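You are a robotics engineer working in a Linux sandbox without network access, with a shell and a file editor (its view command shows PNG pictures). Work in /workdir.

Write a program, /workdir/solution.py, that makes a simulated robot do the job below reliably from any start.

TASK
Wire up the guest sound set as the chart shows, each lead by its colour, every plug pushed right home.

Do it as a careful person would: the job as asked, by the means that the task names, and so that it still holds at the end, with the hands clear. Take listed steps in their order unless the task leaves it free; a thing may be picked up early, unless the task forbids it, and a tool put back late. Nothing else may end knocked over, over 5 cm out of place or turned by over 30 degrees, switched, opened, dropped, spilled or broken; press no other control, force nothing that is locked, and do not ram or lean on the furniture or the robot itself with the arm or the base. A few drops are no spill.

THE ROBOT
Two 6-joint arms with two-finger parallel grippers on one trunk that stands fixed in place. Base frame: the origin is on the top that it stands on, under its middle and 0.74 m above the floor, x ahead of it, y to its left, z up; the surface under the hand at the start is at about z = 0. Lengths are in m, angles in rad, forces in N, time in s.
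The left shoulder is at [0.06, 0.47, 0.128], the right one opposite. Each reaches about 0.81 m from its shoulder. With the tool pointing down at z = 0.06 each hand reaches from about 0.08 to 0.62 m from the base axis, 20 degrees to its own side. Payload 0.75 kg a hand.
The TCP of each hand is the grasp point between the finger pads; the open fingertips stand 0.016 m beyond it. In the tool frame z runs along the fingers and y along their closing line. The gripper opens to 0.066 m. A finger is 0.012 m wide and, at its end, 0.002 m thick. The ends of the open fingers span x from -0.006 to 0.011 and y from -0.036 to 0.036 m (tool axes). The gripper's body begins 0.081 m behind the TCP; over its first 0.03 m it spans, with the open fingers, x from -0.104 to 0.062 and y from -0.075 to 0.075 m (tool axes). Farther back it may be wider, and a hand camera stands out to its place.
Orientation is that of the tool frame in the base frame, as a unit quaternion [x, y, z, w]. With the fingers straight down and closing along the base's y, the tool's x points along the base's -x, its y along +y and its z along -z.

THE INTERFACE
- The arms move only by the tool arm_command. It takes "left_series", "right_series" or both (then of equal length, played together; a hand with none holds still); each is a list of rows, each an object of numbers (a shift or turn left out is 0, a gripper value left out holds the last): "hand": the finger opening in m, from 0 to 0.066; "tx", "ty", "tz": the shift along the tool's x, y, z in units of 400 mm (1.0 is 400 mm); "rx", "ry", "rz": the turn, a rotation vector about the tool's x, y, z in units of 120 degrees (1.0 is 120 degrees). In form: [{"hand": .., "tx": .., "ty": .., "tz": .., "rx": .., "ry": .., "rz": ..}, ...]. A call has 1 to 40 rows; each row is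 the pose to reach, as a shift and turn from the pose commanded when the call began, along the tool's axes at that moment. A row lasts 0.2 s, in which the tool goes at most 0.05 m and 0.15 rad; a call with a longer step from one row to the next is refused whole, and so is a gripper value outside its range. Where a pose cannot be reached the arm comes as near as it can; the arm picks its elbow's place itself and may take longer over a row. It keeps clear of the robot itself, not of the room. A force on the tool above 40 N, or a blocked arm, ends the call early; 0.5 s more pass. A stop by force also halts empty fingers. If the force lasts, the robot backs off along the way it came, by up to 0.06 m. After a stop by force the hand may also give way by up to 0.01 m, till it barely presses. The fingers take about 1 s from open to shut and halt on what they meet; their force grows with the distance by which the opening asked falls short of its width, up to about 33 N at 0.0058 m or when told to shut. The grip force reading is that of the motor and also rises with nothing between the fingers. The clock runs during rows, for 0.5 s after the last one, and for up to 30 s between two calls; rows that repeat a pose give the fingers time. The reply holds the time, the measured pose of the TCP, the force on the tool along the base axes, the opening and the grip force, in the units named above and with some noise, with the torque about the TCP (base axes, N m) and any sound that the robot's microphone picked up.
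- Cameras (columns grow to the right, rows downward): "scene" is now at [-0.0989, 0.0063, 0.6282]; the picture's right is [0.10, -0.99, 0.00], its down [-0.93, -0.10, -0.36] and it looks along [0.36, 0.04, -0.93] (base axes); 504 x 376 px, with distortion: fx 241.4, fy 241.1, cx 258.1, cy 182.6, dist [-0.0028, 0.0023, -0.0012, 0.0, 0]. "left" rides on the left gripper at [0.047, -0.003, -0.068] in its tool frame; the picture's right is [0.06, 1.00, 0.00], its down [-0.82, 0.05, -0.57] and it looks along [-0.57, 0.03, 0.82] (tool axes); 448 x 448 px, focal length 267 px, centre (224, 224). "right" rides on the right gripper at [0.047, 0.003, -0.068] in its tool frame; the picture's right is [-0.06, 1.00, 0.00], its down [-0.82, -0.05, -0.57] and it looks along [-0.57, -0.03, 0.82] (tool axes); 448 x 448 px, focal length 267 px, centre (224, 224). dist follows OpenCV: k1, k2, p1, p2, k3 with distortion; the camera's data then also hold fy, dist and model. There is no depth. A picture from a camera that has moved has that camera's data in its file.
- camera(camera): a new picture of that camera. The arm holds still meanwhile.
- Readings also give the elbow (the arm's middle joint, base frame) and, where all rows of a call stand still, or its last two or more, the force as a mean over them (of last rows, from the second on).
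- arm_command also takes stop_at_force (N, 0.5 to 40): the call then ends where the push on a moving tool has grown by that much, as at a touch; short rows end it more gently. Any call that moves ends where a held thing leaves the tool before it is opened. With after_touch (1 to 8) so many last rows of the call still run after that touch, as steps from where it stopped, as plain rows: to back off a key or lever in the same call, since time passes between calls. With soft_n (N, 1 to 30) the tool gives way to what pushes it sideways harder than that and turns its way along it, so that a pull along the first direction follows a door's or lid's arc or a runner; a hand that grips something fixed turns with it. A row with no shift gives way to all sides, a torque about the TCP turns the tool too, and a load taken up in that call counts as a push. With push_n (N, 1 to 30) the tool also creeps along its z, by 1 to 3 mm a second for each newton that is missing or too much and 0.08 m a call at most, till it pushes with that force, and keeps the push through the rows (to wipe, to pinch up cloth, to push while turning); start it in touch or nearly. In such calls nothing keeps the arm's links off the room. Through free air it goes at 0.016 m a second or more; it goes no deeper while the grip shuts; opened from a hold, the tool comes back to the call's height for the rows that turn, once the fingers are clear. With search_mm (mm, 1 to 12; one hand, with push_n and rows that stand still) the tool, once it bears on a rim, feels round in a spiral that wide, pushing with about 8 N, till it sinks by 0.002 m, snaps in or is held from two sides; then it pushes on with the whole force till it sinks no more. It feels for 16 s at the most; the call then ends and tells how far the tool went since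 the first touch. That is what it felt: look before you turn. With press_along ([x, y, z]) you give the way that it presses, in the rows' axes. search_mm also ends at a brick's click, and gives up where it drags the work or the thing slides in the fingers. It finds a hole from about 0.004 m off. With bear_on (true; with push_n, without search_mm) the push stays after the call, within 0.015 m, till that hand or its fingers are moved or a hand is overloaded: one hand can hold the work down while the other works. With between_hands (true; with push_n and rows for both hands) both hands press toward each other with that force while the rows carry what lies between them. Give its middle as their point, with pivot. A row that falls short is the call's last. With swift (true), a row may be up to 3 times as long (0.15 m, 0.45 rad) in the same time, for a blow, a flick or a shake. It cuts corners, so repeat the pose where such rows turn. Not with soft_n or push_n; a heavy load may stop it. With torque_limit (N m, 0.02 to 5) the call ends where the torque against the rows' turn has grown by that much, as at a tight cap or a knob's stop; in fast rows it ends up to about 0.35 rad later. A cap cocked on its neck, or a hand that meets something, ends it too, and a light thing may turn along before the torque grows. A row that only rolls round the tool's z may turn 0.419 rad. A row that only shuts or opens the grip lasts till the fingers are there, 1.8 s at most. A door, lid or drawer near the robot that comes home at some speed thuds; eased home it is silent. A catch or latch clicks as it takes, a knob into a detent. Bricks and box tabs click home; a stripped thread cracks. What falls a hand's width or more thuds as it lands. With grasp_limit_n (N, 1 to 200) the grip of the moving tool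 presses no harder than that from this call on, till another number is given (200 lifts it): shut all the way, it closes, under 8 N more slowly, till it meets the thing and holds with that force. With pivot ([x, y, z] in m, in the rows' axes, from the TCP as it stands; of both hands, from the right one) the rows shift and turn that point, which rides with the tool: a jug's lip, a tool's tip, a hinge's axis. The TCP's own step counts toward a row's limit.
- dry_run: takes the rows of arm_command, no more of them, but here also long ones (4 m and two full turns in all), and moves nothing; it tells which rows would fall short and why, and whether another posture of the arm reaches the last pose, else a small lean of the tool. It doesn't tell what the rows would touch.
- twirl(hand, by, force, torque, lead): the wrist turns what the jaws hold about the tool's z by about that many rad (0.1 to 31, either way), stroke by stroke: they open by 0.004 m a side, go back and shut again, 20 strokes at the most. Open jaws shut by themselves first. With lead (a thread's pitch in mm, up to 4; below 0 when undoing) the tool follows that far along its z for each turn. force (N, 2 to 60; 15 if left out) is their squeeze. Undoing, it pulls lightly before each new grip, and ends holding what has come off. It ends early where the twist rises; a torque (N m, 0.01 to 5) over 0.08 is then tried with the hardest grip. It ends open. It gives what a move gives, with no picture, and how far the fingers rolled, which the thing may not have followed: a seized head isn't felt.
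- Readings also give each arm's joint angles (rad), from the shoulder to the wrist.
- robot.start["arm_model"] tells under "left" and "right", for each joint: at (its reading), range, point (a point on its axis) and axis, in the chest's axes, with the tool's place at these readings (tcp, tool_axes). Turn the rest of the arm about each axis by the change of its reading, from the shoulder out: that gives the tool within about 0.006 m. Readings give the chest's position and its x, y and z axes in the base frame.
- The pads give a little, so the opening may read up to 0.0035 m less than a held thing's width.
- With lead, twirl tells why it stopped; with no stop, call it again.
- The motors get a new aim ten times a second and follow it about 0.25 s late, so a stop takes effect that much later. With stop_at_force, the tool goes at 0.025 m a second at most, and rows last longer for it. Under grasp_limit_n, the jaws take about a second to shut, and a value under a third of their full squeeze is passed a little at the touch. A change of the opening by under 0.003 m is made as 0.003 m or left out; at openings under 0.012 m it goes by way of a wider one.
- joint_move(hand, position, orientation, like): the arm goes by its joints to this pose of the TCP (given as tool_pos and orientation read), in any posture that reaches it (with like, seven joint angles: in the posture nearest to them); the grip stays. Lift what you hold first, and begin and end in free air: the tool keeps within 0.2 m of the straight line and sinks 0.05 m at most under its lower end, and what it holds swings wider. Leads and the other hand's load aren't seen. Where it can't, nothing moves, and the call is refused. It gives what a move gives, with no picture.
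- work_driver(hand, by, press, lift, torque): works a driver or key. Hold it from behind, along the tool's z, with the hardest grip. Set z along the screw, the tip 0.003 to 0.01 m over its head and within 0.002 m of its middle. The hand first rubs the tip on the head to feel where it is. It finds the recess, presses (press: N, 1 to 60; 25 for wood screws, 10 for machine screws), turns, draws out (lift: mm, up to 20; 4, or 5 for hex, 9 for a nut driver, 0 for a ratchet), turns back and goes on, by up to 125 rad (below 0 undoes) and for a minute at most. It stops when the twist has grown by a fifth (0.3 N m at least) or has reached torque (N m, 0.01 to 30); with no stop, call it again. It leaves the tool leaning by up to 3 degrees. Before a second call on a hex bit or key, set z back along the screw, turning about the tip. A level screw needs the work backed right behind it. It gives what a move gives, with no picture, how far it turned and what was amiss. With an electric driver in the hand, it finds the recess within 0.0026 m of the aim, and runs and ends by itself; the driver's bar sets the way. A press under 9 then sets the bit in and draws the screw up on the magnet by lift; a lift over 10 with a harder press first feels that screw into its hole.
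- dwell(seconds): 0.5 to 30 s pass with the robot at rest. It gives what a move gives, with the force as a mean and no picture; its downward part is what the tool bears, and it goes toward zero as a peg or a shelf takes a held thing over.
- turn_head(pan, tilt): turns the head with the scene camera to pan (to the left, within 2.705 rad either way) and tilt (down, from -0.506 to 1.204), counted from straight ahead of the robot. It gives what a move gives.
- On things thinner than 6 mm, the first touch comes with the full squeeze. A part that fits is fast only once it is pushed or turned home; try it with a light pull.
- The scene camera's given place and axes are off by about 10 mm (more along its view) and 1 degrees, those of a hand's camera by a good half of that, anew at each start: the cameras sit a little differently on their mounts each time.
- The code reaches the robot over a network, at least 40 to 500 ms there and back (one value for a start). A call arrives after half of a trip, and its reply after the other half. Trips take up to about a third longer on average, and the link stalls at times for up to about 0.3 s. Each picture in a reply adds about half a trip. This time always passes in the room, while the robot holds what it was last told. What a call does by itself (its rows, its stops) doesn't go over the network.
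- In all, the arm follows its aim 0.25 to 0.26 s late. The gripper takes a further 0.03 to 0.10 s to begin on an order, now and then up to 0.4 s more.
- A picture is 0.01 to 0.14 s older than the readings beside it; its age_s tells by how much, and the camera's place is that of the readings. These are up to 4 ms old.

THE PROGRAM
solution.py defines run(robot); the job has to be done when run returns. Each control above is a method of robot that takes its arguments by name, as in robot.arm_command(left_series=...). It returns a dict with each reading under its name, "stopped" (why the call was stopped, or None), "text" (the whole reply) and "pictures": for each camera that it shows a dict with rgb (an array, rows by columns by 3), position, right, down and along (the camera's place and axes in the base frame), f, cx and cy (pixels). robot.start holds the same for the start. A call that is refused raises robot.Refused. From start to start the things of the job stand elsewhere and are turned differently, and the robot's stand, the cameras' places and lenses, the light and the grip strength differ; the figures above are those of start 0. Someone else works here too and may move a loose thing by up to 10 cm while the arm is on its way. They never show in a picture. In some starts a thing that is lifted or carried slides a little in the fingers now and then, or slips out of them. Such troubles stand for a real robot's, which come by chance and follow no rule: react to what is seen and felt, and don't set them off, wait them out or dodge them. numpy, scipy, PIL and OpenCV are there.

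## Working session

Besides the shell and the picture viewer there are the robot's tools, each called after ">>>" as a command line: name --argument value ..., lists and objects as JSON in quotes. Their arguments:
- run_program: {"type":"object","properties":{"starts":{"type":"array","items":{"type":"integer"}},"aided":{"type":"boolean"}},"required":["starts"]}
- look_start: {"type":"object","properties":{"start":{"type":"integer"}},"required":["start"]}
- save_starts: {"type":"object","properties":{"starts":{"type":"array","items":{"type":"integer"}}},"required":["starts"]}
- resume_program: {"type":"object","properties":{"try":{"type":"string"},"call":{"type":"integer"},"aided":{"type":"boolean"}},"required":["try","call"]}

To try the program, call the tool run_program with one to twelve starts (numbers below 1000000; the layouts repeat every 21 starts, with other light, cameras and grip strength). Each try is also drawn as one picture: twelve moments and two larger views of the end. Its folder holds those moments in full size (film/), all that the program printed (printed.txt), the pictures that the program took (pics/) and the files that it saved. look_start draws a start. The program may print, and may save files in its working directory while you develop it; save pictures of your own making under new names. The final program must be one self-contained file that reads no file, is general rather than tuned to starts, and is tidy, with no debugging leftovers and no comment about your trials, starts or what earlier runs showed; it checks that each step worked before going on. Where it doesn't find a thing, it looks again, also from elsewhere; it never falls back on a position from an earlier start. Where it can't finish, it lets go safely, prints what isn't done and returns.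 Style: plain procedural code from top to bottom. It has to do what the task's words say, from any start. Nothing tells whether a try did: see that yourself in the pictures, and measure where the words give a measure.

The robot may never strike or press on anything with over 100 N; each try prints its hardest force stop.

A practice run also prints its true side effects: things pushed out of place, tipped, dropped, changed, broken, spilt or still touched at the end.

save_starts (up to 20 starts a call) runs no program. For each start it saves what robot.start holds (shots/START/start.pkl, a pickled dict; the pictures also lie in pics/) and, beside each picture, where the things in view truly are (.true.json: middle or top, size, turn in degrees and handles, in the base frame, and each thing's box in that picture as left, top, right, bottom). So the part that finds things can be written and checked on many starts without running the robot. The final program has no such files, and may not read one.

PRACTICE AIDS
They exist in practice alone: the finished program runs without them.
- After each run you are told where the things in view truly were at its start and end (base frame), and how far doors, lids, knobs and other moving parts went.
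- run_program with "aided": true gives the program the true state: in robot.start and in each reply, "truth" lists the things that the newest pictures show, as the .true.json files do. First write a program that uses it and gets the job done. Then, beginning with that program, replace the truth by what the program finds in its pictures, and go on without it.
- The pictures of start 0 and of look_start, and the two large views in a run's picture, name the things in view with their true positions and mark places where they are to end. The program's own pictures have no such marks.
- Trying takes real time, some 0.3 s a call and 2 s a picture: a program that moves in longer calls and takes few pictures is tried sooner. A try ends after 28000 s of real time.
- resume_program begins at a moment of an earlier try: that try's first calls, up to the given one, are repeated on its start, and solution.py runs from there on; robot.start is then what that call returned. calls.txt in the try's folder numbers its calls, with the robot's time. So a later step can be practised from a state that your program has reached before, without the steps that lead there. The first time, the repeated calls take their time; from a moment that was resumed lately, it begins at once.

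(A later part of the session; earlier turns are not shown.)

```bash
cd /workdir && cat src/60_room.py src/70_boxes.py
```

```text
# ---------------------------------------------------------------- keeping clear

def block(low, high, pitch):
    steps = [np.linspace(a, b, int(np.ceil((b - a) / pitch)) + 1) for a, b in zip(low, high)]
    return np.stack(np.meshgrid(*steps), -1).reshape(-1, 3)


def hand_points(gap):
    """Points on the fingers, the gripper's body, its camera and the wrist, in the tool frame."""
    depth = np.arange(0.0, 0.098, 0.004)[:, None]
    x = 0.0007 - 0.365 * depth + np.linspace(0, 1, 4) * (0.0103 + 0.565 * depth)
    fingers = [np.dstack(np.broadcast_arrays(x, side * (gap / 2 + 0.002 + 0.42 * depth), 0.016 - depth)).reshape(-1, 3)
               for side in (1, -1)]
    return np.vstack(fingers + [block((-0.104, -0.075, -0.111), (0.062, 0.075, -0.081), 0.03),
                                block((0.03, -0.025, -0.1), (0.075, 0.025, -0.05), 0.025),
                                block((-0.04, -0.04, -0.2), (0.04, 0.04, -0.12), 0.04)])


def plug_points(kind):
    return block((-BARREL, -kind.across[0], -kind.across[1]), (kind.pin, *kind.across), 0.02)


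def arm_points(arm, gap):
    """Points on the hand and on the plug that it holds."""
    held = [] if arm.held is None else [plug_points(arm.job.kind) @ arm.held[1].T + arm.held[0]]
    return np.vstack([hand_points(gap)] + held)


def room(bot, points):
    """How far the nearest of these points stays from the boxes, the plugs in them, the pole and the arms' feet."""
    x, y, z = points.T
    least = min((np.hypot(x, y) - np.interp(z, [0.058, 0.062, 0.1, 0.11], [0.05, 0.04, 0.04, 0.026])).min(),
                (np.hypot(x - 0.06, np.abs(y) - 0.47) - np.interp(z, [0.02, 0.03], [0.105, 0.07])).min())
    blocks = [(box_pose(bot.state[box.slots]), (front, -box.width / 2, -1.0), (BOX_DEPTH, box.width / 2, top))
              for box in bot.boxes.values() for front, top in ((0.0, box.height), (0.04, 0.08))]
    blocks += [(socket_pose(bot, job.box, job.y), (-0.05, -0.009, -1.0), (0.0, 0.009, 0.007)) for job in bot.jobs if job.inside]
    for (p, R), low, high in blocks:
        local = (points - p) @ R
        beyond = np.maximum(low - local, local - high)
        least = min(least, (np.linalg.norm(np.maximum(beyond, 0), axis=1) + np.minimum(beyond.max(1), 0)).min())
    return least


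def elbow_in(arm, q, more=0.0):
    """The left upper arm must not swing far out to the side, where the wall is."""
    return arm.side < 0 or 0.3 * np.sin(-q[1]) * np.sin(q[0]) + 0.057 * abs(np.cos(q[0])) < ELBOW_ROOM + more


def posture(arm, pose):
    """Joint angles for a pose, or None."""
    away = heading_of(pose[0] - arm.point[0])
    roll = wrap(heading_of(pose[1][:, 1]) - np.pi / 2 - away)
    q = inverse(arm, *pose, np.array([-away * arm.side, 0.1, 1.8, 0.0, 1.2, roll * arm.side]))
    return q if q is not None and elbow_in(arm, q) else None


def room_at(bot, pose, points):
    return room(bot, pose[0] + points @ pose[1].T)


def fits(bot, arm, pose, points, margin):
    return room_at(bot, pose, points) >= margin and posture(arm, pose) is not None


def passable(bot, arm, q, poses, points, margin):
    path = joint_path(arm, q, poses, 0.015)
    return path is not None and all(
        (elbow_in(arm, step, 0.005) or not elbow_in(arm, q)) and room_at(bot, forward(arm, step), points) >= margin for step in path)


def ways_out(bot, arm, q, points, height):
    """Joint angles in the open, at least this high, to which a straight way leads from q."""
    p, R = forward(arm, q)[:2]
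    rise, found = max(0.0, height - p[2]), []
    margin = min(0.008, room_at(bot, (p, R), points) - 0.002)
    upright = tool_axes(heading_of(R[:, 1]) - np.pi / 2, -0.17)
    for pose in ((p + rise * UP, R), (p - rise * R[:, 2], R), (p + rise * UP - 0.02 * level(0.0), R),
                 (p + rise * UP, upright), (p + rise * UP + 0.025 * unit(p * [1, 1, 0]), R),
                 (p + rise * UP - 0.02 * level(0.0) - 0.03 * level(arm.side * np.pi / 2), upright)):
        if len(found) < 2 and room_at(bot, pose, points) >= 0.012 and passable(bot, arm, q, [pose], points, margin):
            found.append(joint_path(arm, q, [pose])[-1])
    return found


def find_route(bot, arm, goal, points, heights):
    """Poses that lead up, across and down to the goal with everything clear; or None."""
    start, end = true_joints(bot, arm), posture(arm, goal)
    for height in heights:
        for up in ways_out(bot, arm, start, points, height):
            for down in ways_out(bot, arm, end, points, height):
                first, last = forward(arm, up)[:2], forward(arm, down)[:2]
                middle = np.clip((first[0] + last[0]) / 2, [0.18, -0.25, height], [0.25, 0.25, height])
                neutral = [[(p, tool_axes(heading_of(p - arm.point[0]), 0.0))]
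                           for p in (middle, np.array([0.2, 0.15 * arm.side, height]))]
                for via in [[], [(middle, first[1])], [(middle, last[1])]] + neutral:
                    if passable(bot, arm, up, via + [last], points, 0.01):
                        return [first] + via + [last, goal]
    return None


def travel(bot, arm, goals, grip, margin=0.01):
    """Goes to the first of the goals that has room and a free way; returns it, or None. With no grip, it carries a plug."""
    points = arm_points(arm, arm.gap if grip is None else grip)
    for goal in goals:
        route = fits(bot, arm, goal, points, margin) and find_route(bot, arm, goal, points, TRAVEL_HEIGHTS[grip is None])
        if route:
            if not move(bot, arm, route, grip, wait=1):
                raise Trouble("the %s arm was stopped on its way" % arm.name)
            return goal
    return None


def park(bot, arm):
    goal = np.array([0.3, 0.42 * arm.side, 0.26]), tool_axes(0.0, 0.0)
    if np.linalg.norm(tool_pose(bot, arm)[0] - goal[0]) > 0.03 and travel(bot, arm, [goal], 0.04) is None:
        raise Trouble("the %s hand has no free way" % arm.name)


def leanings(tilts, leans):
    """Pairs of tilt and lean in radians; the earlier in their lists, the sooner."""
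    pairs = sorted((i + j, j, tilt, side * lean) for i, tilt in enumerate(tilts) for j, lean in enumerate(leans)
                   for side in ((1, -1) if lean else (1,)))
    return [np.radians(pair[2:]) for pair in pairs]


# ---------------------------------------------------------------- the boxes

def calibrate_hand(bot, arm):
    """Finds how the hand's camera sits on its mount, and its colour cast, over the bare table."""
    for x, y, heading in ((0.2, 0.22, -0.6), (0.22, 0.15, -1.2), (0.24, 0.28, -0.2)):
        travel(bot, arm, [(np.array([x, y * arm.side, 0.15]), tool_axes(heading * arm.side, -0.1))], 0.034)
        view = make_view(bot.robot.camera(camera=arm.name)["pictures"][arm.name])
        given = arm.R.T @ (view.p - arm.p), arm.R.T @ view.R
        arm.mount, arm.wood = fit_mount(view, given, arm.gap), table_colour(view)
        if arm.mount is not None:
            return
    arm.mount = given


def spot_boxes(bot):
    """The boxes' places as the head sees them, with both arms out of its way."""
    for arm in bot.arms.values():
        park(bot, arm)
    for pan, tilt in HEAD_POSES:
        bot.robot.turn_head(pan=pan, tilt=tilt)
        places = find_boxes(bot, scene_view(bot))
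        if places is not None:
            return places
    raise Trouble("the five boxes are not to be seen")


def survey(bot, arm, box, y=0.0):
    """Measures a box with the empty hand's camera; if it is not where it was, the head looks for it first."""
    for back, up, again in ((0.05, 0.07, False), (0.07, 0.12, False), (0.07, 0.1, True), (0.09, 0.09, False)):
        if again:
            set_box(bot, box, spot_boxes(bot)[box.name] + bot.scene_shift, [0.01, 0.01, 0.05])
        p, R = socket_pose(bot, box, y)
        poses = [(p + R @ [-back, -aside * arm.side, up + rise], tool_axes(heading_of(R[:, 0]) + 7 * aside * arm.side, tilt, lean))
                 for rise in (0.0, 0.03) for aside in (0.0, 0.03, 0.06) for tilt, lean in leanings((8, 0, -7), (0, 10))]
        if travel(bot, arm, poses, 0.06) is not None:
            view = look(bot, arm)
            if see_box(bot, arm, view, box, 30000):
                return view
            loosen(bot, box.slots, [0.012, 0.012, 0.06])
    raise Trouble("the %s is not to be found" % box.name)


def seat(bot, arm, box):
    """Slides a box back against the rail with the fingertips, so that it stands firm when a plug is pushed in."""
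    p, R = box_pose(bot.state[box.slots])
    ahead, gap = level(0.0), 0.045
    front = p - (0.012 + 0.03 * abs(R[1, 0])) * ahead
    poses = [(front + UP * (height + gap / 2 * abs(np.sin(lean))) - tool_axes(0.0, tilt, lean) @ PAD, tool_axes(0.0, tilt, lean))
             for height in (0.024, 0.046) for tilt, lean in leanings((26, 22), (0, 7, 14, 21))]
    if travel(bot, arm, poses, gap, 0.002) is not None:
        thrust(bot, arm, tool_pose(bot, arm), PAD, ahead, 0.008, 0.15, box.push)
        end, axes = tool_pose(bot, arm)
        set_box(bot, box, [(end + axes @ FINGER[1])[0], p[1], 0.0], [0.004, 0.01, 0.07])
        shift(bot, arm, 0.012 * UP - 0.018 * ahead)
        survey(bot, arm, box)
    box.seated_at = bot.state[box.slots]


def is_seated(bot, box):
    return box.seated_at is not None and np.all(np.abs(bot.state[box.slots] - box.seated_at) < [0.018, 0.03, 0.1])


def prepare(bot):
    """Finds the boxes, reads the chart, has each arm learn its camera and its own errors, and seats the boxes."""
    places = spot_boxes(bot)
    for name, box in bot.boxes.items():
        set_box(bot, box, places[name], [0.007, 0.008, 0.045])
    for axis in (12, 13):
        bot.cov[axis::3, axis::3] += 0.013 ** 2
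    bot.jobs, bot.scene_shift = read_chart(bot), np.zeros(3)
    for arm, names in zip(bot.arms.values(), (("mic preamp", "audio interface", "jingle player"),
                                              ("headphone amp", "field recorder"))):
        calibrate_hand(bot, arm)
        for name in names:
            survey(bot, arm, bot.boxes[name])
            bot.scene_shift += (bot.state[bot.boxes[name].slots] - places[name]) * [1, 1, 0] / len(places)
        for name in names:
            seat(bot, arm, bot.boxes[name])
        park(bot, arm)
```

```bash
cd /workdir && cat src/80_pick.py src/85_insert.py src/90_job.py
```

```text
# ---------------------------------------------------------------- taking a plug

def tool_for(pose, held):
    """The tool's pose that puts a held plug at this pose."""
    R = pose[1] @ held[1].T
    return pose[0] - R @ held[0], R


def held_pose(bot, arm):
    p, R = tool_pose(bot, arm)
    return p + R @ arm.held[0], R @ arm.held[1]


def backed_off(pose, by):
    return pose[0] - by * pose[1][:, 2], pose[1]


def settle(bot, arm, pose, grip=None):
    for _ in range(3):
        if not move(bot, arm, [pose], grip, step=0.015):
            raise Trouble("the %s hand met something" % arm.name)
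        if np.linalg.norm(tool_pose(bot, arm)[0] - pose[0]) < 0.0012 or arm.force[2] > 9:
            return


def seek(bot, arm, job, near):
    """Looks over the table, from one place after another, for a plug of the lead; takes the one nearest to a point."""
    front = box_pose(bot.state[bot.boxes["audio interface"].slots])[0]
    for k, (back, aside, heading) in enumerate(LOOKOUTS):
        poses = [(front + [-back + ahead, (aside - inward) * arm.side, 0.16], tool_axes(np.radians(heading * arm.side), -0.3))
                 for ahead in (0.0, 0.04) for inward in (0.0, 0.04)]
        if travel(bot, arm, poses, 0.066) is None:
            continue
        view = bot.overview = look(bot, arm)
        found = find_plugs(bot, view, job.colour, job.kind, (0.0, view.p[1] - 0.3), (front[0], view.p[1] + 0.3))
        fitted = [fit_lying(view, job.colour, job.kind, pose, 0.003) for score, pose in found if score > (0.65 if k else 0.85)]
        if any(fitted):
            return min(filter(None, fitted), key=lambda pose: np.linalg.norm(pose[0] - BARREL / 2 * pose[1][:, 0] - near))
    raise Trouble("no loose %s plug is to be seen" % job.colour)


def cords_round(view, job, pose):
    """Places round a lying plug, in its frame, at which another cord or plug shows, on the table or raised."""
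    own = np.zeros(view.rgb.shape[:2], np.float32)
    for part in (plug_corners(pose, job.kind, 0.001), corners(pose, [-0.08, -0.004, -0.004], [-BARREL, 0.004, 0.002])):
        cover(view, own, (part - view.p) @ view.R)
    share = np.max([colour_share(view, colour) * (1 - own * (colour == job.colour)) for colour in COLOURS], axis=0)
    grid = table_grid((-0.07, -0.025), (0.04, 0.025), -job.kind.across[1], 0.001)
    seen = [sample(share, world_pixels(view, pose[0] + (grid + height * UP) @ pose[1].T)) for height in (0.003, 0.009)]
    return grid[np.max(seen, axis=0) > 0.6]


def within(cords, back, front, aside):
    return cords[(cords[:, 0] > back) & (cords[:, 0] < front) & (np.abs(cords[:, 1]) < aside)]


def grasp_pose(pose, kind, grasp):
    """The tool's pose with its fingers astride a lying plug and their lowest corner a little above the table."""
    R = tool_axes(heading_of(pose[1][:, 0]) + grasp.turn, grasp.tilt, grasp.lean)
    drop = 0.005 * abs(R[2, 0]) + (grasp.gap / 2 + 0.002) * abs(R[2, 1])
    depth = (kind.across[1] - grasp.floor - drop) / -R[2, 2]
    return pose[0] + grasp.station * pose[1][:, 0] + depth * R[:, 2] - R @ PAD, R


def plan_grasp(bot, arm, kind, pose, cords):
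    """The plainest grasp that has room and pinches no cord. Only a firm one serves to plug in; the others, to move the plug."""
    grasps, crossed = [], len(within(cords, -0.045, kind.pin, 0.002)) > 8
    over_cords = 0.006 if kind.flat else kind.across[1] - 0.0012
    for station, spare in product((-0.019, -0.023, -0.015, -0.01, -0.005, -0.038, -0.046, -0.054), (0.014, 0.01, 0.006)):
        gap = spare + (2 * kind.across[0] if station > -BARREL else 0.006)
        fouled = len(within(cords, station - 0.009, station + 0.006, gap / 2 + 0.002))
        for (tilt, floor), lean, back in product(((15, 0.0007), (22, 0.0007), (8, 0.0007), (3, over_cords), (-12, 0.0007)),
                                                 (0, 6, -6, 12, -12, 18, -18, 25, -25), (0, 1)):
            pinched = 0 if floor > 0.002 and not crossed else fouled
            firm = -0.025 < station < -0.012 and tilt > 5 and not back and pinched < 10
            cost = (abs(station + 0.019) * 100 + (0.014 - spare) * (150 if lean == 0 else -50) + abs(lean) * 0.3
                    + abs(tilt - 15) * 0.15 + 4 * (not firm) + 8 * back + 1.5 * np.sqrt(pinched))
            if station > -BARREL or (tilt > 10 and not back):
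                grasps.append((cost, SimpleNamespace(station=station, gap=gap, tilt=np.radians(tilt), lean=np.radians(lean),
                                                     floor=floor, turn=np.pi * back, firm=firm)))
    points = {gap: hand_points(gap) for gap in {grasp.gap for _, grasp in grasps}}
    for _, grasp in sorted(grasps, key=lambda pair: pair[0]):
        goal = grasp_pose(pose, kind, grasp)
        if all(fits(bot, arm, backed_off(goal, by), points[grasp.gap], 0.003) for by in (0.0, 0.04)):
            return grasp
    raise Trouble("the fingers have no room round the plug")


def see_held(bot, arm, view):
    """Measures how the plug lies in the fingers, and hides it from the search for the box."""
    kind, (eye, axes) = arm.job.kind, arm.mount
    near, hidden = (axes.T @ (arm.held[0] - eye), axes.T @ arm.held[1]), finger_mask(view, arm.mount, arm.gap, 1)
    for spread in ([0.02, 0.06, 0.03, 0.002, 0.001, 0.002], [0.04, 0.2, 0.06, 0.007, 0.001, 0.004]):
        (t, R), share = fit_plug(view, arm.job.colour, kind, near, np.array(spread), hidden)
        if share > 0.85:
            break
    if share < 0.6 or arm.gap < EMPTY_GAP:
        raise Trouble("the %s plug is not in the fingers" % arm.job.colour)
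    arm.held = eye + axes @ t, axes @ R
    cover(view, view.hidden, plug_corners((t, R), kind, 0.002))
    cover(view, view.hidden, corners((t, R), np.r_[0.0, np.negative(kind.hole)], np.r_[kind.pin + 0.0005, kind.hole]))


def holds_well(arm, slack=0.0):
    """Whether the pads lie squarely on the barrel's rear half, so that the plug can be pushed home."""
    station, _, height = arm.held[1].T @ (PAD - arm.held[0])
    tilt, ahead = np.arcsin(arm.held[1][2, 0]), arm.held[1][0, 0] < 0
    return (ahead and -0.028 - slack < station < -0.0115 + slack and height < -0.0018 + slack
            and 0.08 - 30 * slack < tilt < 0.5 + 30 * slack and arm.gap < 2 * arm.job.kind.across[0] + 0.001)


def close_on(bot, arm, job, pose, force=200):
    """Shuts the fingers on a plug that lies at this pose between them."""
    p, R = tool_pose(bot, arm)
    along = unit(R.T @ pose[1][:, 0] * [1, 0, 1])
    side = np.array([0.0, -np.sign(along[0]), 0.0])
    arm.job, arm.held = job, (R.T @ (pose[0] - p) * [1, 0, 1], np.column_stack([along, side, np.cross(along, side)]))
    set_grip(bot, arm, 0.0, force)
    if arm.gap < EMPTY_GAP:
        raise Trouble("the fingers missed the %s plug" % job.colour)


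def let_go(bot, arm):
    """Opens the fingers a little and draws them up off the plug."""
    set_grip(bot, arm, min(0.066, max(arm.gap, 0.012) + 0.009))
    arm.held = arm.job = None
    p, R = tool_pose(bot, arm)
    move(bot, arm, [backed_off((p, R), 0.022)], step=0.012)


def lift(bot, arm, pose, station, cords):
    """Lifts the plug off the table; from under a cord it is first drawn out lengthwise."""
    (p, R), kind = tool_pose(bot, arm), arm.job.kind
    ways, over = [[backed_off((p, R), 0.025)]], within(cords, -BARREL - RELIEF, kind.pin, 0.002)[:, 0]
    if len(over) > 8:
        length = over.min() - kind.pin - 0.015 if over.mean() > station else over.max() + BARREL + RELIEF + 0.01
        free = p + 0.002 * UP + length * level(heading_of(pose[1][:, 0])), R
        ways.insert(0, [(p + 0.002 * UP, R), free, backed_off(free, 0.025)])
    way = next((way for way in ways if passable(bot, arm, true_joints(bot, arm), way, arm_points(arm, arm.gap), 0.0)), ways[-1])
    if not move(bot, arm, way, step=0.012):
        raise Trouble("the %s plug did not come up" % arm.job.colour)


def grab(bot, arm, job, pose):
    """Steers the fingers down round a lying plug, shuts them and lifts it; tells whether it is fit to be plugged in."""
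    cords, grasp = np.zeros((0, 3)), None
    for height, slip in ((0.04, 0.004), (0.012, 0.002)):
        last, grasp = grasp, plan_grasp(bot, arm, job.kind, pose, cords)
        goal = grasp_pose(pose, job.kind, grasp)
        if last is None or last.turn != grasp.turn:
            if travel(bot, arm, [backed_off(goal, 0.04)], grasp.gap, 0.003) is None:
                raise Trouble("the %s hand has no free way to the %s plug" % (arm.name, job.colour))
        if last is not None:
            move(bot, arm, [backed_off(goal, by) for by in (0.03, height)], max(grasp.gap, 0.018))
        view = look(bot, arm)
        pose = fit_lying(view, job.colour, job.kind, pose, slip)
        if pose is None:
            raise Trouble("the %s plug is no longer where it was" % job.colour)
        if last is None:
            cords = cords_round(view, job, pose)
    if grasp.gap < 0.018:
        set_grip(bot, arm, grasp.gap)
    settle(bot, arm, grasp_pose(pose, job.kind, grasp))
    close_on(bot, arm, job, pose, 200 if grasp.firm else 12)
    lift(bot, arm, pose, grasp.station, cords)
    if grasp.firm:
        see_held(bot, arm, look(bot, arm))
    return grasp.firm and holds_well(arm)


def clear_spots(bot, arm, kind, near):
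    """Poses for a plug on the bare table, well off the boxes; the barest and nearest first."""
    view = bot.overview
    taken = np.maximum(np.max([colour_share(view, colour) for colour in COLOURS], axis=0), 0.05 * view.hidden)
    front = min(bot.state[box.slots][0] for box in bot.boxes.values())
    centres = table_grid((0.12, near[0][1] - 0.15), (front - 0.06, near[0][1] + 0.15), 0.003, 0.015).reshape(-1, 3)
    zone, spots = block((-0.045, -0.022, 0.0), (kind.pin, 0.022, 0.0), 0.003), []
    for heading in np.radians([0, -45, -90]) * arm.side:
        uv = world_pixels(view, centres[:, None] + zone @ turn(UP * heading).T)
        cost = (30 * np.where(in_picture(view, uv), sample(taken, uv), 0.05).mean(1) + 8 * np.linalg.norm(centres - near[0], axis=1)
                + 0.4 * abs(wrap(heading - heading_of(near[1][:, 0]))))
        spots += [(price, centre, heading) for price, centre in zip(cost, centres)]
    return [(centre * [1, 1, 0] + kind.across[1] * UP, turn(UP * heading)) for _, centre, heading in sorted(spots, key=lambda spot: spot[0])[:150]]


def put_down(bot, arm):
    """Lays the held plug on a bare part of the table and lets go; returns its place there."""
    kind = arm.job.kind
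    goals = (tool_for((p + 0.012 * UP, R), arm.held) for p, R in clear_spots(bot, arm, kind, held_pose(bot, arm)))
    travel(bot, arm, (goal for goal in goals if fits(bot, arm, goal, hand_points(0.035), 0.012)), None, 0.004)
    p, R = tool_pose(bot, arm)
    lowest = min(((plug_points(kind) @ arm.held[1].T + arm.held[0]) @ R.T)[:, 2].min(), (FINGER @ R.T)[:, 2].min())
    shift(bot, arm, UP * (0.001 - lowest - p[2]), step=0.01, stop_at_force=12.0)
    place = held_pose(bot, arm)[0]
    let_go(bot, arm)
    return place


def take(bot, arm, job):
    """Ends with a plug of the job's lead held well; one that cannot be taken so is first moved to a better place."""
    near = np.array([2.0, 0.0, 0.0])
    for _ in range(4):
        if grab(bot, arm, job, seek(bot, arm, job, near)):
            return
        near = put_down(bot, arm)
    raise Trouble("the %s plug cannot be taken squarely" % job.colour)


# ---------------------------------------------------------------- plugging in

def held_tip(arm):
    return arm.held[0] + arm.job.kind.pin * arm.held[1][:, 0]


def aim(bot, arm, job, depth):
    """The tool's pose that puts the held plug's tip this deep into its socket. A very small turn is not worth making."""
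    (p, R), axes = socket_pose(bot, job.box, job.y), tool_pose(bot, arm)[1]
    wanted = R @ turn([job.roll, 0.0, 0.0]) @ arm.held[1].T
    axes = axes if np.linalg.norm(turn_of(wanted @ axes.T)) < 0.014 else wanted
    return p + depth * R[:, 0] - axes @ held_tip(arm), axes


def tip_of(bot, arm, job):
    """Where the held plug's tip is in its socket's frame."""
    (p, R), (socket, axes) = tool_pose(bot, arm), socket_pose(bot, job.box, job.y)
    return axes.T @ (p + R @ held_tip(arm) - socket)


def watch(bot, arm, job):
    """Measures plug and socket in one picture."""
    view = look(bot, arm)
    see_held(bot, arm, view)
    if not see_box(bot, arm, view, job.box):
        loosen(bot, job.box.slots, [0.01, 0.01, 0.05])
        if not see_box(bot, arm, view, job.box, 30000):
            raise Trouble("the %s is not where it was" % job.box.name)


def bring(bot, arm, job):
    """Carries the plug to just before its socket; rolls it about its axis if the arm needs the room."""
    points = hand_points(arm.gap + 0.009)
    for job.roll in np.radians((0,) if job.kind.flat else (0, 8, -8, 16, -16, 24, -24)):
        if fits(bot, arm, aim(bot, arm, job, job.kind.pin), points, 0.002):
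            if travel(bot, arm, [aim(bot, arm, job, -0.025)], None, 0.004) is not None:
                break
    else:
        raise Trouble("the %s plug has no free way to the %s" % (job.colour, job.box.name))
    watch(bot, arm, job)
    if not is_seated(bot, job.box):
        raise Trouble("the %s has been moved" % job.box.name)


def step_to(bot, arm, job, depth):
    move(bot, arm, [aim(bot, arm, job, depth)], step=0.012)


def steer(bot, arm, job):
    """Brings the tip onto the socket's mouth. It always goes forward, since joints that turn back land less exactly."""
    for k in range(12):
        if not holds_well(arm, 0.0012):
            raise Trouble("the %s plug has slid in the fingers" % job.colour)
        depth = tip_of(bot, arm, job)[0]
        if depth > -0.0015:
            step_to(bot, arm, job, -0.014)
            depth = tip_of(bot, arm, job)[0]
        step_to(bot, arm, job, depth + max(0.0012, -0.5 * depth - 0.0005))
        watch(bot, arm, job)
        tip = tip_of(bot, arm, job)
        if tip[0] > -0.006 and np.hypot(*tip[1:]) < 0.0007 + 0.00015 * k:
            return
    raise Trouble("the %s plug does not come onto its socket" % job.colour)


def push_in(bot, arm, job, most, mouth):
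    """Pushes the held plug along its socket's axis; tells whether it snapped home."""
    way = socket_pose(bot, job.box, job.y)[1][:, 0]
    return thrust(bot, arm, aim(bot, arm, job, 0.0), held_tip(arm), way, 0.0025, job.kind.pin + 0.005, most, mouth)


def insert(bot, arm, job):
    """Plugs the held plug in, as far as the grip on its barrel can push it, and lets go."""
    bring(bot, arm, job)
    for _ in range(4):
        steer(bot, arm, job)
        for _ in range(3):
            job.inside = True
            if push_in(bot, arm, job, 24, MOUTH):
                return let_go(bot, arm)
            see_held(bot, arm, look(bot, arm))
            depth = tip_of(bot, arm, job)[0]
            job.inside = depth > MOUTH
            if not job.inside or not holds_well(arm, 0.002):
                break
        if depth > 0.5 * job.kind.pin:
            return let_go(bot, arm)
        step_to(bot, arm, job, -0.012)
        job.inside = False
        watch(bot, arm, job)
    raise Trouble("the %s plug does not enter the %s" % (job.colour, job.box.name))


def shove(bot, arm, job):
    """Pushes home a plug that stands out: shut on the strain relief, the fingers bear on the barrel's back."""
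    p, R = job.pose
    axes = [tool_axes(heading_of(socket_pose(bot, job.box, job.y)[1][:, 0]), *angles) for angles in leanings((20, 26), (0, 8, 16, 24))]
    goals = [(p - 0.0385 * R[:, 0] + 0.0065 * tool[:, 2] - tool @ PAD, tool) for tool in axes]
    ends = (backed_off(goal, 0.015) for goal in goals if posture(arm, (goal[0] + job.out * R[:, 0], goal[1])) is not None)
    above = travel(bot, arm, ends, 0.02, 0.002)
    if above is None:
        raise Trouble("the %s hand has no free way to the %s" % (arm.name, job.box.name))
    settle(bot, arm, backed_off(above, -0.015))
    close_on(bot, arm, job, job.pose)
    job.roll = turn_of(socket_pose(bot, job.box, job.y)[1].T @ held_pose(bot, arm)[1])[0]
    push_in(bot, arm, job, 35, -np.inf)
    let_go(bot, arm)


def inspect(bot, arm, job):
    """Looks at a socket and notes whether its plug is in it, and how far that still stands out."""
    view = survey(bot, arm, job.box, job.y)
    p, R = socket_pose(bot, job.box, job.y)
    for out, spread in ((0.002, [0.02, 0.02, 0.02, 0.004, 0.0005, 0.0003]), (job.kind.pin / 2, [0.05, 0.06, 0.05, 0.3 * job.kind.pin, 0.001, 0.001])):
        near = view.R.T @ (p - out * R[:, 0] - view.p), view.R.T @ R
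        (t, axes), share = fit_plug(view, job.colour, job.kind, near, np.array(spread), view.hidden)
        if share > 0.85:
            break
    job.pose = view.p + view.R @ t, view.R @ axes
    job.inside, job.out = share > 0.6, (p - job.pose[0]) @ R[:, 0]
    job.home = job.inside and job.out < HOME


# ---------------------------------------------------------------- the job

def connect(bot, job):
    """Does whatever one socket still needs, and ends with a look at it."""
    arm = job.arm
    for other in bot.arms.values():
        if other is not arm:
            park(bot, other)
    if arm.mount is None:
        calibrate_hand(bot, arm)
    inspect(bot, arm, job)
    if not job.home and not is_seated(bot, job.box):
        seat(bot, arm, job.box)
        inspect(bot, arm, job)
    if not job.inside:
        take(bot, arm, job)
        insert(bot, arm, job)
        inspect(bot, arm, job)
    if job.inside and not job.home:
        shove(bot, arm, job)
        inspect(bot, arm, job)


def recover(bot, arm):
    """Frees a hand after a failed step: a plug that is partly in stays there, any other is laid on the table."""
    holding = arm.held is not None and arm.gap > EMPTY_GAP and not arm.job.inside
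    if not (holding and attempt(bot, put_down, arm)):
        attempt(bot, let_go, arm)


def attempt(bot, step, *arguments):
    """Runs a step and tells whether it went through."""
    try:
        step(bot, *arguments)
    except (Trouble, bot.robot.Refused) as trouble:
        bot.trouble = str(trouble)
        return False
    return True


def run(robot):
    bot = new_bot(robot)
    for _ in range(3):
        if attempt(bot, prepare):
            break
        for arm in bot.arms.values():
            recover(bot, arm)
    for _ in range(4):
        all_in = all(job.home for job in bot.jobs)
        for job in bot.jobs:
            for _ in range(3):
                if not attempt(bot, connect, job):
                    recover(bot, job.arm)
                elif job.home:
                    break
        if all_in and all(job.home for job in bot.jobs):
            break
    for arm in bot.arms.values():
        if not attempt(bot, park, arm):
            recover(bot, arm)
            attempt(bot, park, arm)
    if not bot.jobs:
        print("Not done: nothing is wired, since %s." % bot.trouble)
    for job in bot.jobs:
        if not job.home:
            print("Not done: the %s plug is not home in the %s's %s socket." % (job.colour, job.box.name, job.label))
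```

```bash
cd /workdir && cat dev/logger.py dev/full.py dev/r.py dev/sum.sh dev/ed.py dev/base.py dev/show.py
```

```text
import pickle, time, traceback, functools, copy
BOT=[]; BASE=[0]
np.set_printoptions(precision=1, suppress=True, linewidth=200)
LOG=[]; DBG=open('dbg.txt','w')
def dbg(*a): print('[%d]'%(len(LOG)-1+BASE[0]),*a,file=DBG,flush=True)
class Spy:
    def __init__(s,robot):
        s._r=robot; s.Refused=robot.Refused; s.truth=robot.start.get('truth'); s.n=0
        s.start={k:v for k,v in robot.start.items() if k!='truth'}; LOG.append(dict(robot.start,call='start'))
    def __getattr__(s,name):
        if name.startswith('__'): raise AttributeError(name)
        def f(**kw):
            snap(); s.n+=1
            try: r=getattr(s._r,name)(**kw)
            except s.Refused as e: dbg('REFUSED',name,str(e)[:200]); raise
            LOG.append(dict(r,call=name,args=kw,n=s.n+BASE[0]))
            if 'truth' in r: s.truth=r['truth']
            if r.get('stopped'): dbg('STOP',r['stopped'][:110])
            if r.get('heard'): dbg('HEARD',r['heard'])
            for l in r.get('text','').split('\n'):
                if 'lean' in l or 'short' in l: dbg('TEXT',l[:160])
            return r
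        return f
def snap():
    if not BOT: return
    b=BOT[0]; o=b.overview
    if o is not None and not hasattr(o,'small'): o.small=dict(png=cv2.imencode('.png',o.rgb.astype('u1'))[1],hid=cv2.imencode('.png',o.hidden.astype('u1'))[1],**{k:getattr(o,k) for k in('f','centre','p','R','wood')})
    memo={id(b.robot):None}
    if o is not None: memo[id(o)]=o.small
    LOG[-1]['bot']=copy.deepcopy(b,memo)
def dump():
    snap()
    for r in LOG:
        for c in r.get('pictures',{}).values(): c['png']=cv2.imencode('.png',c['rgb'])[1]; del c['rgb']
    pickle.dump(LOG,open('log.pkl','wb'))
def keep(view,tag):
    r=[r for r in LOG if r.get('pictures')][-1]; r['tag']=(r.get('tag','')+' '+tag).strip(); r['view']={k:v for k,v in vars(view).items() if k in('report','plug_report','p','R','wood')}
def hook(name,after=None,before=None):
    if name not in globals(): return
    f=globals()[name]
    def g(*a,**k):
        if before: before(*a,**k)
        try: r=f(*a,**k)
        except Trouble as e:
            if not hasattr(e,'told'): dbg('TROUBLE in',name,e); e.told=1
            raise
        if after: after(r,*a,**k)
        return r
    globals()[name]=g
def _box(r,bot,arm,view,box,*a,**k):
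    keep(view,box.name[:6]+('' if r else ' FAIL')); view.box_ok=r
    if arm.held is None or not r: dbg('see_box',box.name,r,view.report[:3],'%.1f'%view.report[3],bot.state[box.slots]*[1000,1000,57.3])
hook('see_box',_box)
hook('fit_plug',lambda r,view,colour,*a,**k:keep(view,'%s %d/%d'%(colour,*view.plug_report[:2])))
hook('seat',before=lambda bot,arm,box:dbg('SEAT',box.name))
hook('press',lambda r,bot,arm,along,force,*a,**k:dbg(' press',force,arm.p*1000,arm.force))
hook('travel',lambda r,*a,**k: r is None and dbg('NO ROUTE')); hook('survey')
def _tr(bot,name):
    return [(np.array(t['centre'])*1000,t.get('yaw'),t.get('tilt')) for t in (bot.robot.truth or []) if t['name']==name]
def _held(arm):
    c=arm.held[1].T@(PAD-arm.held[0]); return 'st %.1f dep %.1f tilt %.1f yaw %.1f roll %.1f gap %.1f'%(c[0]*1e3,-c[2]*1e3,np.degrees(np.arcsin(arm.held[1][2,0])),np.degrees(arm.held[1][1,0]),np.degrees(arm.held[1][1,2]),arm.gap*1e3)
def _pose(p): return 'None' if p is None else '%s h%.0f p%.0f'%(p[0]*1000,np.degrees(heading_of(p[1][:,0])),np.degrees(p[1][2,0]))
hook('find_plugs',lambda r,*a,**k:dbg(' find',[('%.2f'%s,_pose(p)) for s,p in r]))
hook('seek',lambda r,bot,arm,job,*a:dbg('SEEK',job.colour,job.box.name,_pose(r)))
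hook('fit_lying',lambda r,view,*a:dbg('  lying',_pose(r),view.plug_report[:2]))
hook('plan_grasp',lambda r,bot,arm,kind,pose,cords:dbg('  grasp %s st %.0f gap %.0f tilt %.0f lean %.0f floor %.1f turn %.0f cords %d'%('firm' if r.firm else 'MOVE',r.station*1e3,r.gap*1e3,np.degrees(r.tilt),np.degrees(r.lean),r.floor*1e3,r.turn,len(cords))))
hook('settle',lambda r,bot,arm,pose,*a:dbg('  settled',(tool_pose(bot,arm)[0]-pose[0])*1000,arm.force))
hook('close_on',lambda r,bot,arm,*a:dbg('  closed',_held(arm)))
hook('grab',lambda r,bot,arm,*a:dbg('  HELD',_held(arm),r))
hook('put_down',lambda r,*a:dbg('PUT DOWN',r*1e3))
def _watch(r,bot,arm,job):
    v=[x for x in LOG if x.get('view')][-1]['view']
    dbg('  watch tip',tip_of(bot,arm,job)*1000,np.degrees(turn_of(socket_pose(bot,job.box,job.y)[1].T@held_pose(bot,arm)[1])),_held(arm),v['plug_report'][:2],v['report'][:3],'F',arm.force)
hook('watch',_watch)
hook('press',lambda r,bot,arm,*a,**k: arm.held is not None and dbg('     tip',tip_of(bot,arm,arm.job)*1000,np.degrees(turn_of(socket_pose(bot,arm.job.box,arm.job.y)[1].T@held_pose(bot,arm)[1]))))
def _insp(r,bot,arm,job):
    s=socket_pose(bot,job.box,job.y)[0]*1000; T=[t for t in _tr(bot,job.colour+' plug') if np.linalg.norm(t[0]-s)<50]
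    dbg('INSPECT',job.colour,job.box.name,job.inside,'out %.1f'%(job.out*1e3),[x for x in LOG if x.get('view')][-1]['view']['plug_report'][:2],T,_tr(bot,job.box.name))
hook('inspect',_insp)
hook('shove',before=lambda *a:dbg('SHOVE')); hook('recover',before=lambda bot,arm:dbg('RECOVER',bot.trouble)); hook('connect',before=lambda bot,job:dbg('CONNECT',job.colour,job.box.name))
hook('read_chart',lambda r,*a:dbg('CHART',[(j.colour,j.box.name[:5],j.label,j.arm.name[0]) for j in r])); hook('chart_lines',lambda r,*a:dbg(' lines',r and [(int(np.degrees(heading_of(a))),round(float(np.hypot(*a)),2)) for a in r]))
def _state(bot,arm,job):
    p,R=held_pose(bot,arm); s,S=socket_pose(bot,job.box,job.y); pad=S.T@(p-.018*R[:,0]-s)
    return 'tip %s pad %s rot %s F %s'%(tip_of(bot,arm,job)*1e3,pad[1:]*1e3,np.degrees(turn_of(S.T@R)),arm.force)
import sys
def _drv(r,bot,arm,*a,**k):
    f=sys._getframe(2)
    if f.f_code.co_name=='thrust': dbg('    push %.0f'%f.f_locals['force'],_state(bot,arm,arm.job) if arm.job else (tool_pose(bot,arm)[0]*1e3,arm.force))
hook('drive',_drv)
hook('relax',lambda r,bot,arm:dbg('  relaxed',arm.force))
hook('steer'); hook('push_in',lambda r,*a:dbg('  THRUST',r))
hook('new_bot',lambda r,*a:BOT.append(r))
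def snapshot(robot,run,call):
    import os
    f='/workdir/runs/%s/bot%d.pkl'%(run,call)
    if os.path.exists(f): bot=pickle.load(open(f,'rb'))
    else:
        bot=[r for r in pickle.load(open('/workdir/runs/%s/log.pkl'%run,'rb')) if r.get('n')==call][0]['bot']; o=bot.overview
        if o is not None:
            rgb=cv2.imdecode(o['png'],1).astype('f4'); bot.overview=SimpleNamespace(rgb=rgb,smooth=cv2.GaussianBlur(rgb,(0,0),.7),hidden=cv2.imdecode(o['hid'],0).astype('f4'),**{k:o[k] for k in('f','centre','p','R','wood')})
    bot.robot=robot; note(bot,robot.start); BOT.append(bot); BASE[0]=call; return bot
_run=run
def run(robot):
    robot=Spy(robot)
    try: _run(robot); robot.camera(camera='scene')
    except Exception: dbg('CRASH',traceback.format_exc()); raise
    finally: dump()
def run(robot):
    robot=Spy(robot)
    try:
        bot=snapshot(robot,RUN,CALL); STEP(bot)
    except Exception: dbg('CRASH',traceback.format_exc()); raise
    finally: dump()
#!/bin/bash
# sum.sh run : short story of a try
grep -E "CHART|lines|SEEK|MOVE|HELD|PUT|TROUBLE|STOP|INSPECT|THRUST|SHOVE|RECOVER|REFUSED|CRASH|NO ROUTE|HEARD" /workdir/runs/$1/dbg.txt | sed -E 's/\[\(array\(//g; s/\), / /g; s/audio interface/IF/; s/ +/ /g' | cut -c1-${2:-130}
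import re
def sub(f,a,b,n=1):
    f='/workdir/src/'+f+'.py'; s=open(f).read(); assert s.count(a)>=1,(f,a); open(f,'w').write(s.replace(a,b) if n==0 else s.replace(a,b,n))
def cut(f,name,new):
    f='/workdir/src/'+f+'.py'; s=open(f).read(); m=re.search(r'^def %s\(.*?(?=^\n\ndef |^\n\n# ---|\Z)'%name,s,re.S|re.M); assert m,(f,name)
    tail=s[m.end():]; new=new.strip('\n')
    open(f,'w').write(s[:m.start()]+(new+'\n'+(tail if tail.strip() else '\n\n') if new else tail.lstrip('\n')))
import sys,glob; sys.path.insert(0,'/workdir/dev')
from ld import *
exec(''.join(open(f).read() for f in sorted(glob.glob('/workdir/src/[0-9]*.py'))))
from scipy.optimize import least_squares
np.set_printoptions(precision=2,suppress=True,linewidth=200)
def draw(im,view,part,col=(0,255,255),sc=1):
    pts,_,valid=part
    for u in pixels(view,pts[valid]):
        if np.all(np.abs(u)<2000): cv2.circle(im,(int(round((u[0]+.5)*sc*16-8)),int(round((u[1]+.5)*sc*16-8))),12,col,-1,cv2.LINE_AA,4)
    return im
def fakebot(L):
    bot=SimpleNamespace(robot=SimpleNamespace(start=L[0]),arms={}); bot.arms={n:new_arm(bot,n) for n in('left','right')}; note(bot,L[0]); return bot
# usage: show.py run cols scale [crop x0 y0 x1 y1 (upright)] -- indices/tags
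exec(open('/workdir/dev/base.py').read())
run,cols,sc=sys.argv[1],int(sys.argv[2]),float(sys.argv[3]); rest=sys.argv[4:]; crop=None
if rest and rest[0]=='crop': crop=list(map(int,rest[1:5])); rest=rest[5:]
L=[r for r in load(run) if r.get('pictures') and r['call']=='camera']
if not rest: print([(r['n'],r.get('tag','')) for r in L]); sys.exit()
want=[]
for a in rest:
    if '-' in a and a.replace('-','').isdigit(): lo,hi=map(int,a.split('-')); want+=[r for r in L if lo<=r['n']<=hi]
    elif a.isdigit(): want+=[r for r in L if r['n']==int(a)]
    else: want+=[r for r in L if r.get('tag','').startswith(a)]
ims=[]
for r in want:
    (cam,c),=r['pictures'].items(); v=make_view(c); im=cv2.resize(np.clip(255*(bgr(c)/255)**.8,0,255).astype('u1'),None,fx=sc,fy=sc,interpolation=cv2.INTER_CUBIC if sc>1 else cv2.INTER_AREA)
    V=r.get('view',{})
    if 'report' in V:
        for p,col in zip(V['report'][4],[(0,255,255),(0,0,255),(0,255,0)]): draw(im,v,p,col,sc)
    if 'plug_report' in V: draw(im,v,V['plug_report'][4][0],(255,255,0),sc)
    if cam!='scene':
        im=up(im)
        if crop: im=im[int(crop[1]*sc):int(crop[3]*sc),int(crop[0]*sc):int(crop[2]*sc)].copy()
    ims.append(label(im,'%d %s'%(r['n'],r.get('tag',''))))
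sheet(ims,cols)
```

```bash
cd /workdir && cp -r src src_026 && ls runs | tail -30 && for r in runs/026_*; do echo -n "$r: "; awk '/SEAT/{s=1} /CONNECT/{exit} s&&/see_box/{printf "%s ", $NF}' $r/dbg.txt; echo; done; grep -h "closed" runs/026_*/dbg.txt | awk '{print $NF}' | sort -n | tr '\n' ' '
```

```text
018_start12
019_start12
020_start12
021_start12
022_start0
022_start1
022_start12
022_start2
022_start5
023_start0
023_start12
024_start1
024_start10
024_start2
024_start4
024_start5
024_start6
025_start4
026_start21
026_start24
026_start28
026_start29
026_start30
026_start32
026_start34
026_start35
026_start37
026_start38
026_start39
026_start40
runs/026_start21: 0.2] 0.8] 0.7] 6.4] -6.3] 1.1] 1.2] 
runs/026_start24: ] -0.2] ] -9.2] 0.2] ] 0.4] 
runs/026_start28: 2.4] 2.8] 2.1] -0.4] -15.2] 0.1] -1.7] 
runs/026_start29: -0.1] 0.4] 0.2] 2.5] -5.3] -0.1] 0.1] 
runs/026_start30: ] -0.9] 8.1] -3.5] -7.5] -0.4] ] 
runs/026_start32: 2.1] 2.5] 2.6] 3.5] 1.5] -0.5] -1.1] 
runs/026_start34: -0.4] -0.2] -0.1] -8.9] -2.7] -4.5] -2.6] 
runs/026_start35: 0.8] 0.4] 0.4] ] -1.7] 1.5] 1.6] 
runs/026_start37: 0.2] 0.4] 0.2] 6.1] -6.9] 0.9] 1.4] 
runs/026_start38: -0.3] -0.3] -0.2] -1.7] 3.8] 1.4] 2.2] 
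runs/026_start39: -0.4] ] ] 0.4] 0.3] -8.8] 0.2] -1.4] -0.8] 
runs/026_start40: 0.1] 2.5] 2.3] 1.7] -7.1] 0.5] 1.1] 
3.4 5.3 5.5 5.8 6.1 6.3 10.3 10.3 10.4 10.4 10.4 10.4 10.4 10.4 10.4 10.4 10.4 10.4 10.4 10.4 10.4 10.4 10.4 10.4 10.4 10.4 10.4 10.4 10.4 10.4 10.4 10.4 10.4 10.4 10.4 10.4 10.4 10.4 10.4 10.4 10.4 10.4 10.4 10.4 10.4 10.4 10.4 10.4 10.4 10.4 10.5 10.5 10.5 10.5 10.6 10.6 10.6 10.6 10.6 10.6 10.6 10.6 10.6 10.6 10.6 10.6 10.6 10.6 10.6 10.6 10.6 10.6 10.6 10.6 10.6 10.6 10.6 10.6 10.6 10.6 10.6 10.6 10.6 10.6 10.6 10.6 10.6 10.6 10.6 10.6 10.6 10.6 10.6 10.6 10.6 10.6 10.6 10.6 10.6 10.6 10.6 10.6 10.6 10.6 10.6 10.6 10.6 10.6 10.6 10.6 10.6 10.6 10.6 10.6 10.6 10.6 10.6 10.6 10.6 10.7 10.7 10.8 10.8 10.8 10.8 10.9 11.0 11.9 12.2 12.2 12.2 12.3 12.3 12.3 12.3 12.4 12.4 12.4 12.4 12.4 12.4 12.5 12.5 12.5 12.5 12.5 12.5 12.5 12.5 12.5 12.5 12.5 12.5 12.5 12.5 12.5 12.5 12.5 12.5 12.5 12.5 12.5 12.6 12.6 12.6 12.6 12.6 12.6 12.6 12.6 12.6 12.6 12.7 12.7 13.0 16.7 16.8 16.8 16.8 16.8 16.8 16.8 16.8 16.8 16.8 16.8 16.8 16.8 16.9 16.9 16.9 17.0 17.0 17.0 17.0 17.0 17.2 17.4 17.4 17.4 17.4 17.4 17.8 18.3 19.4 
```

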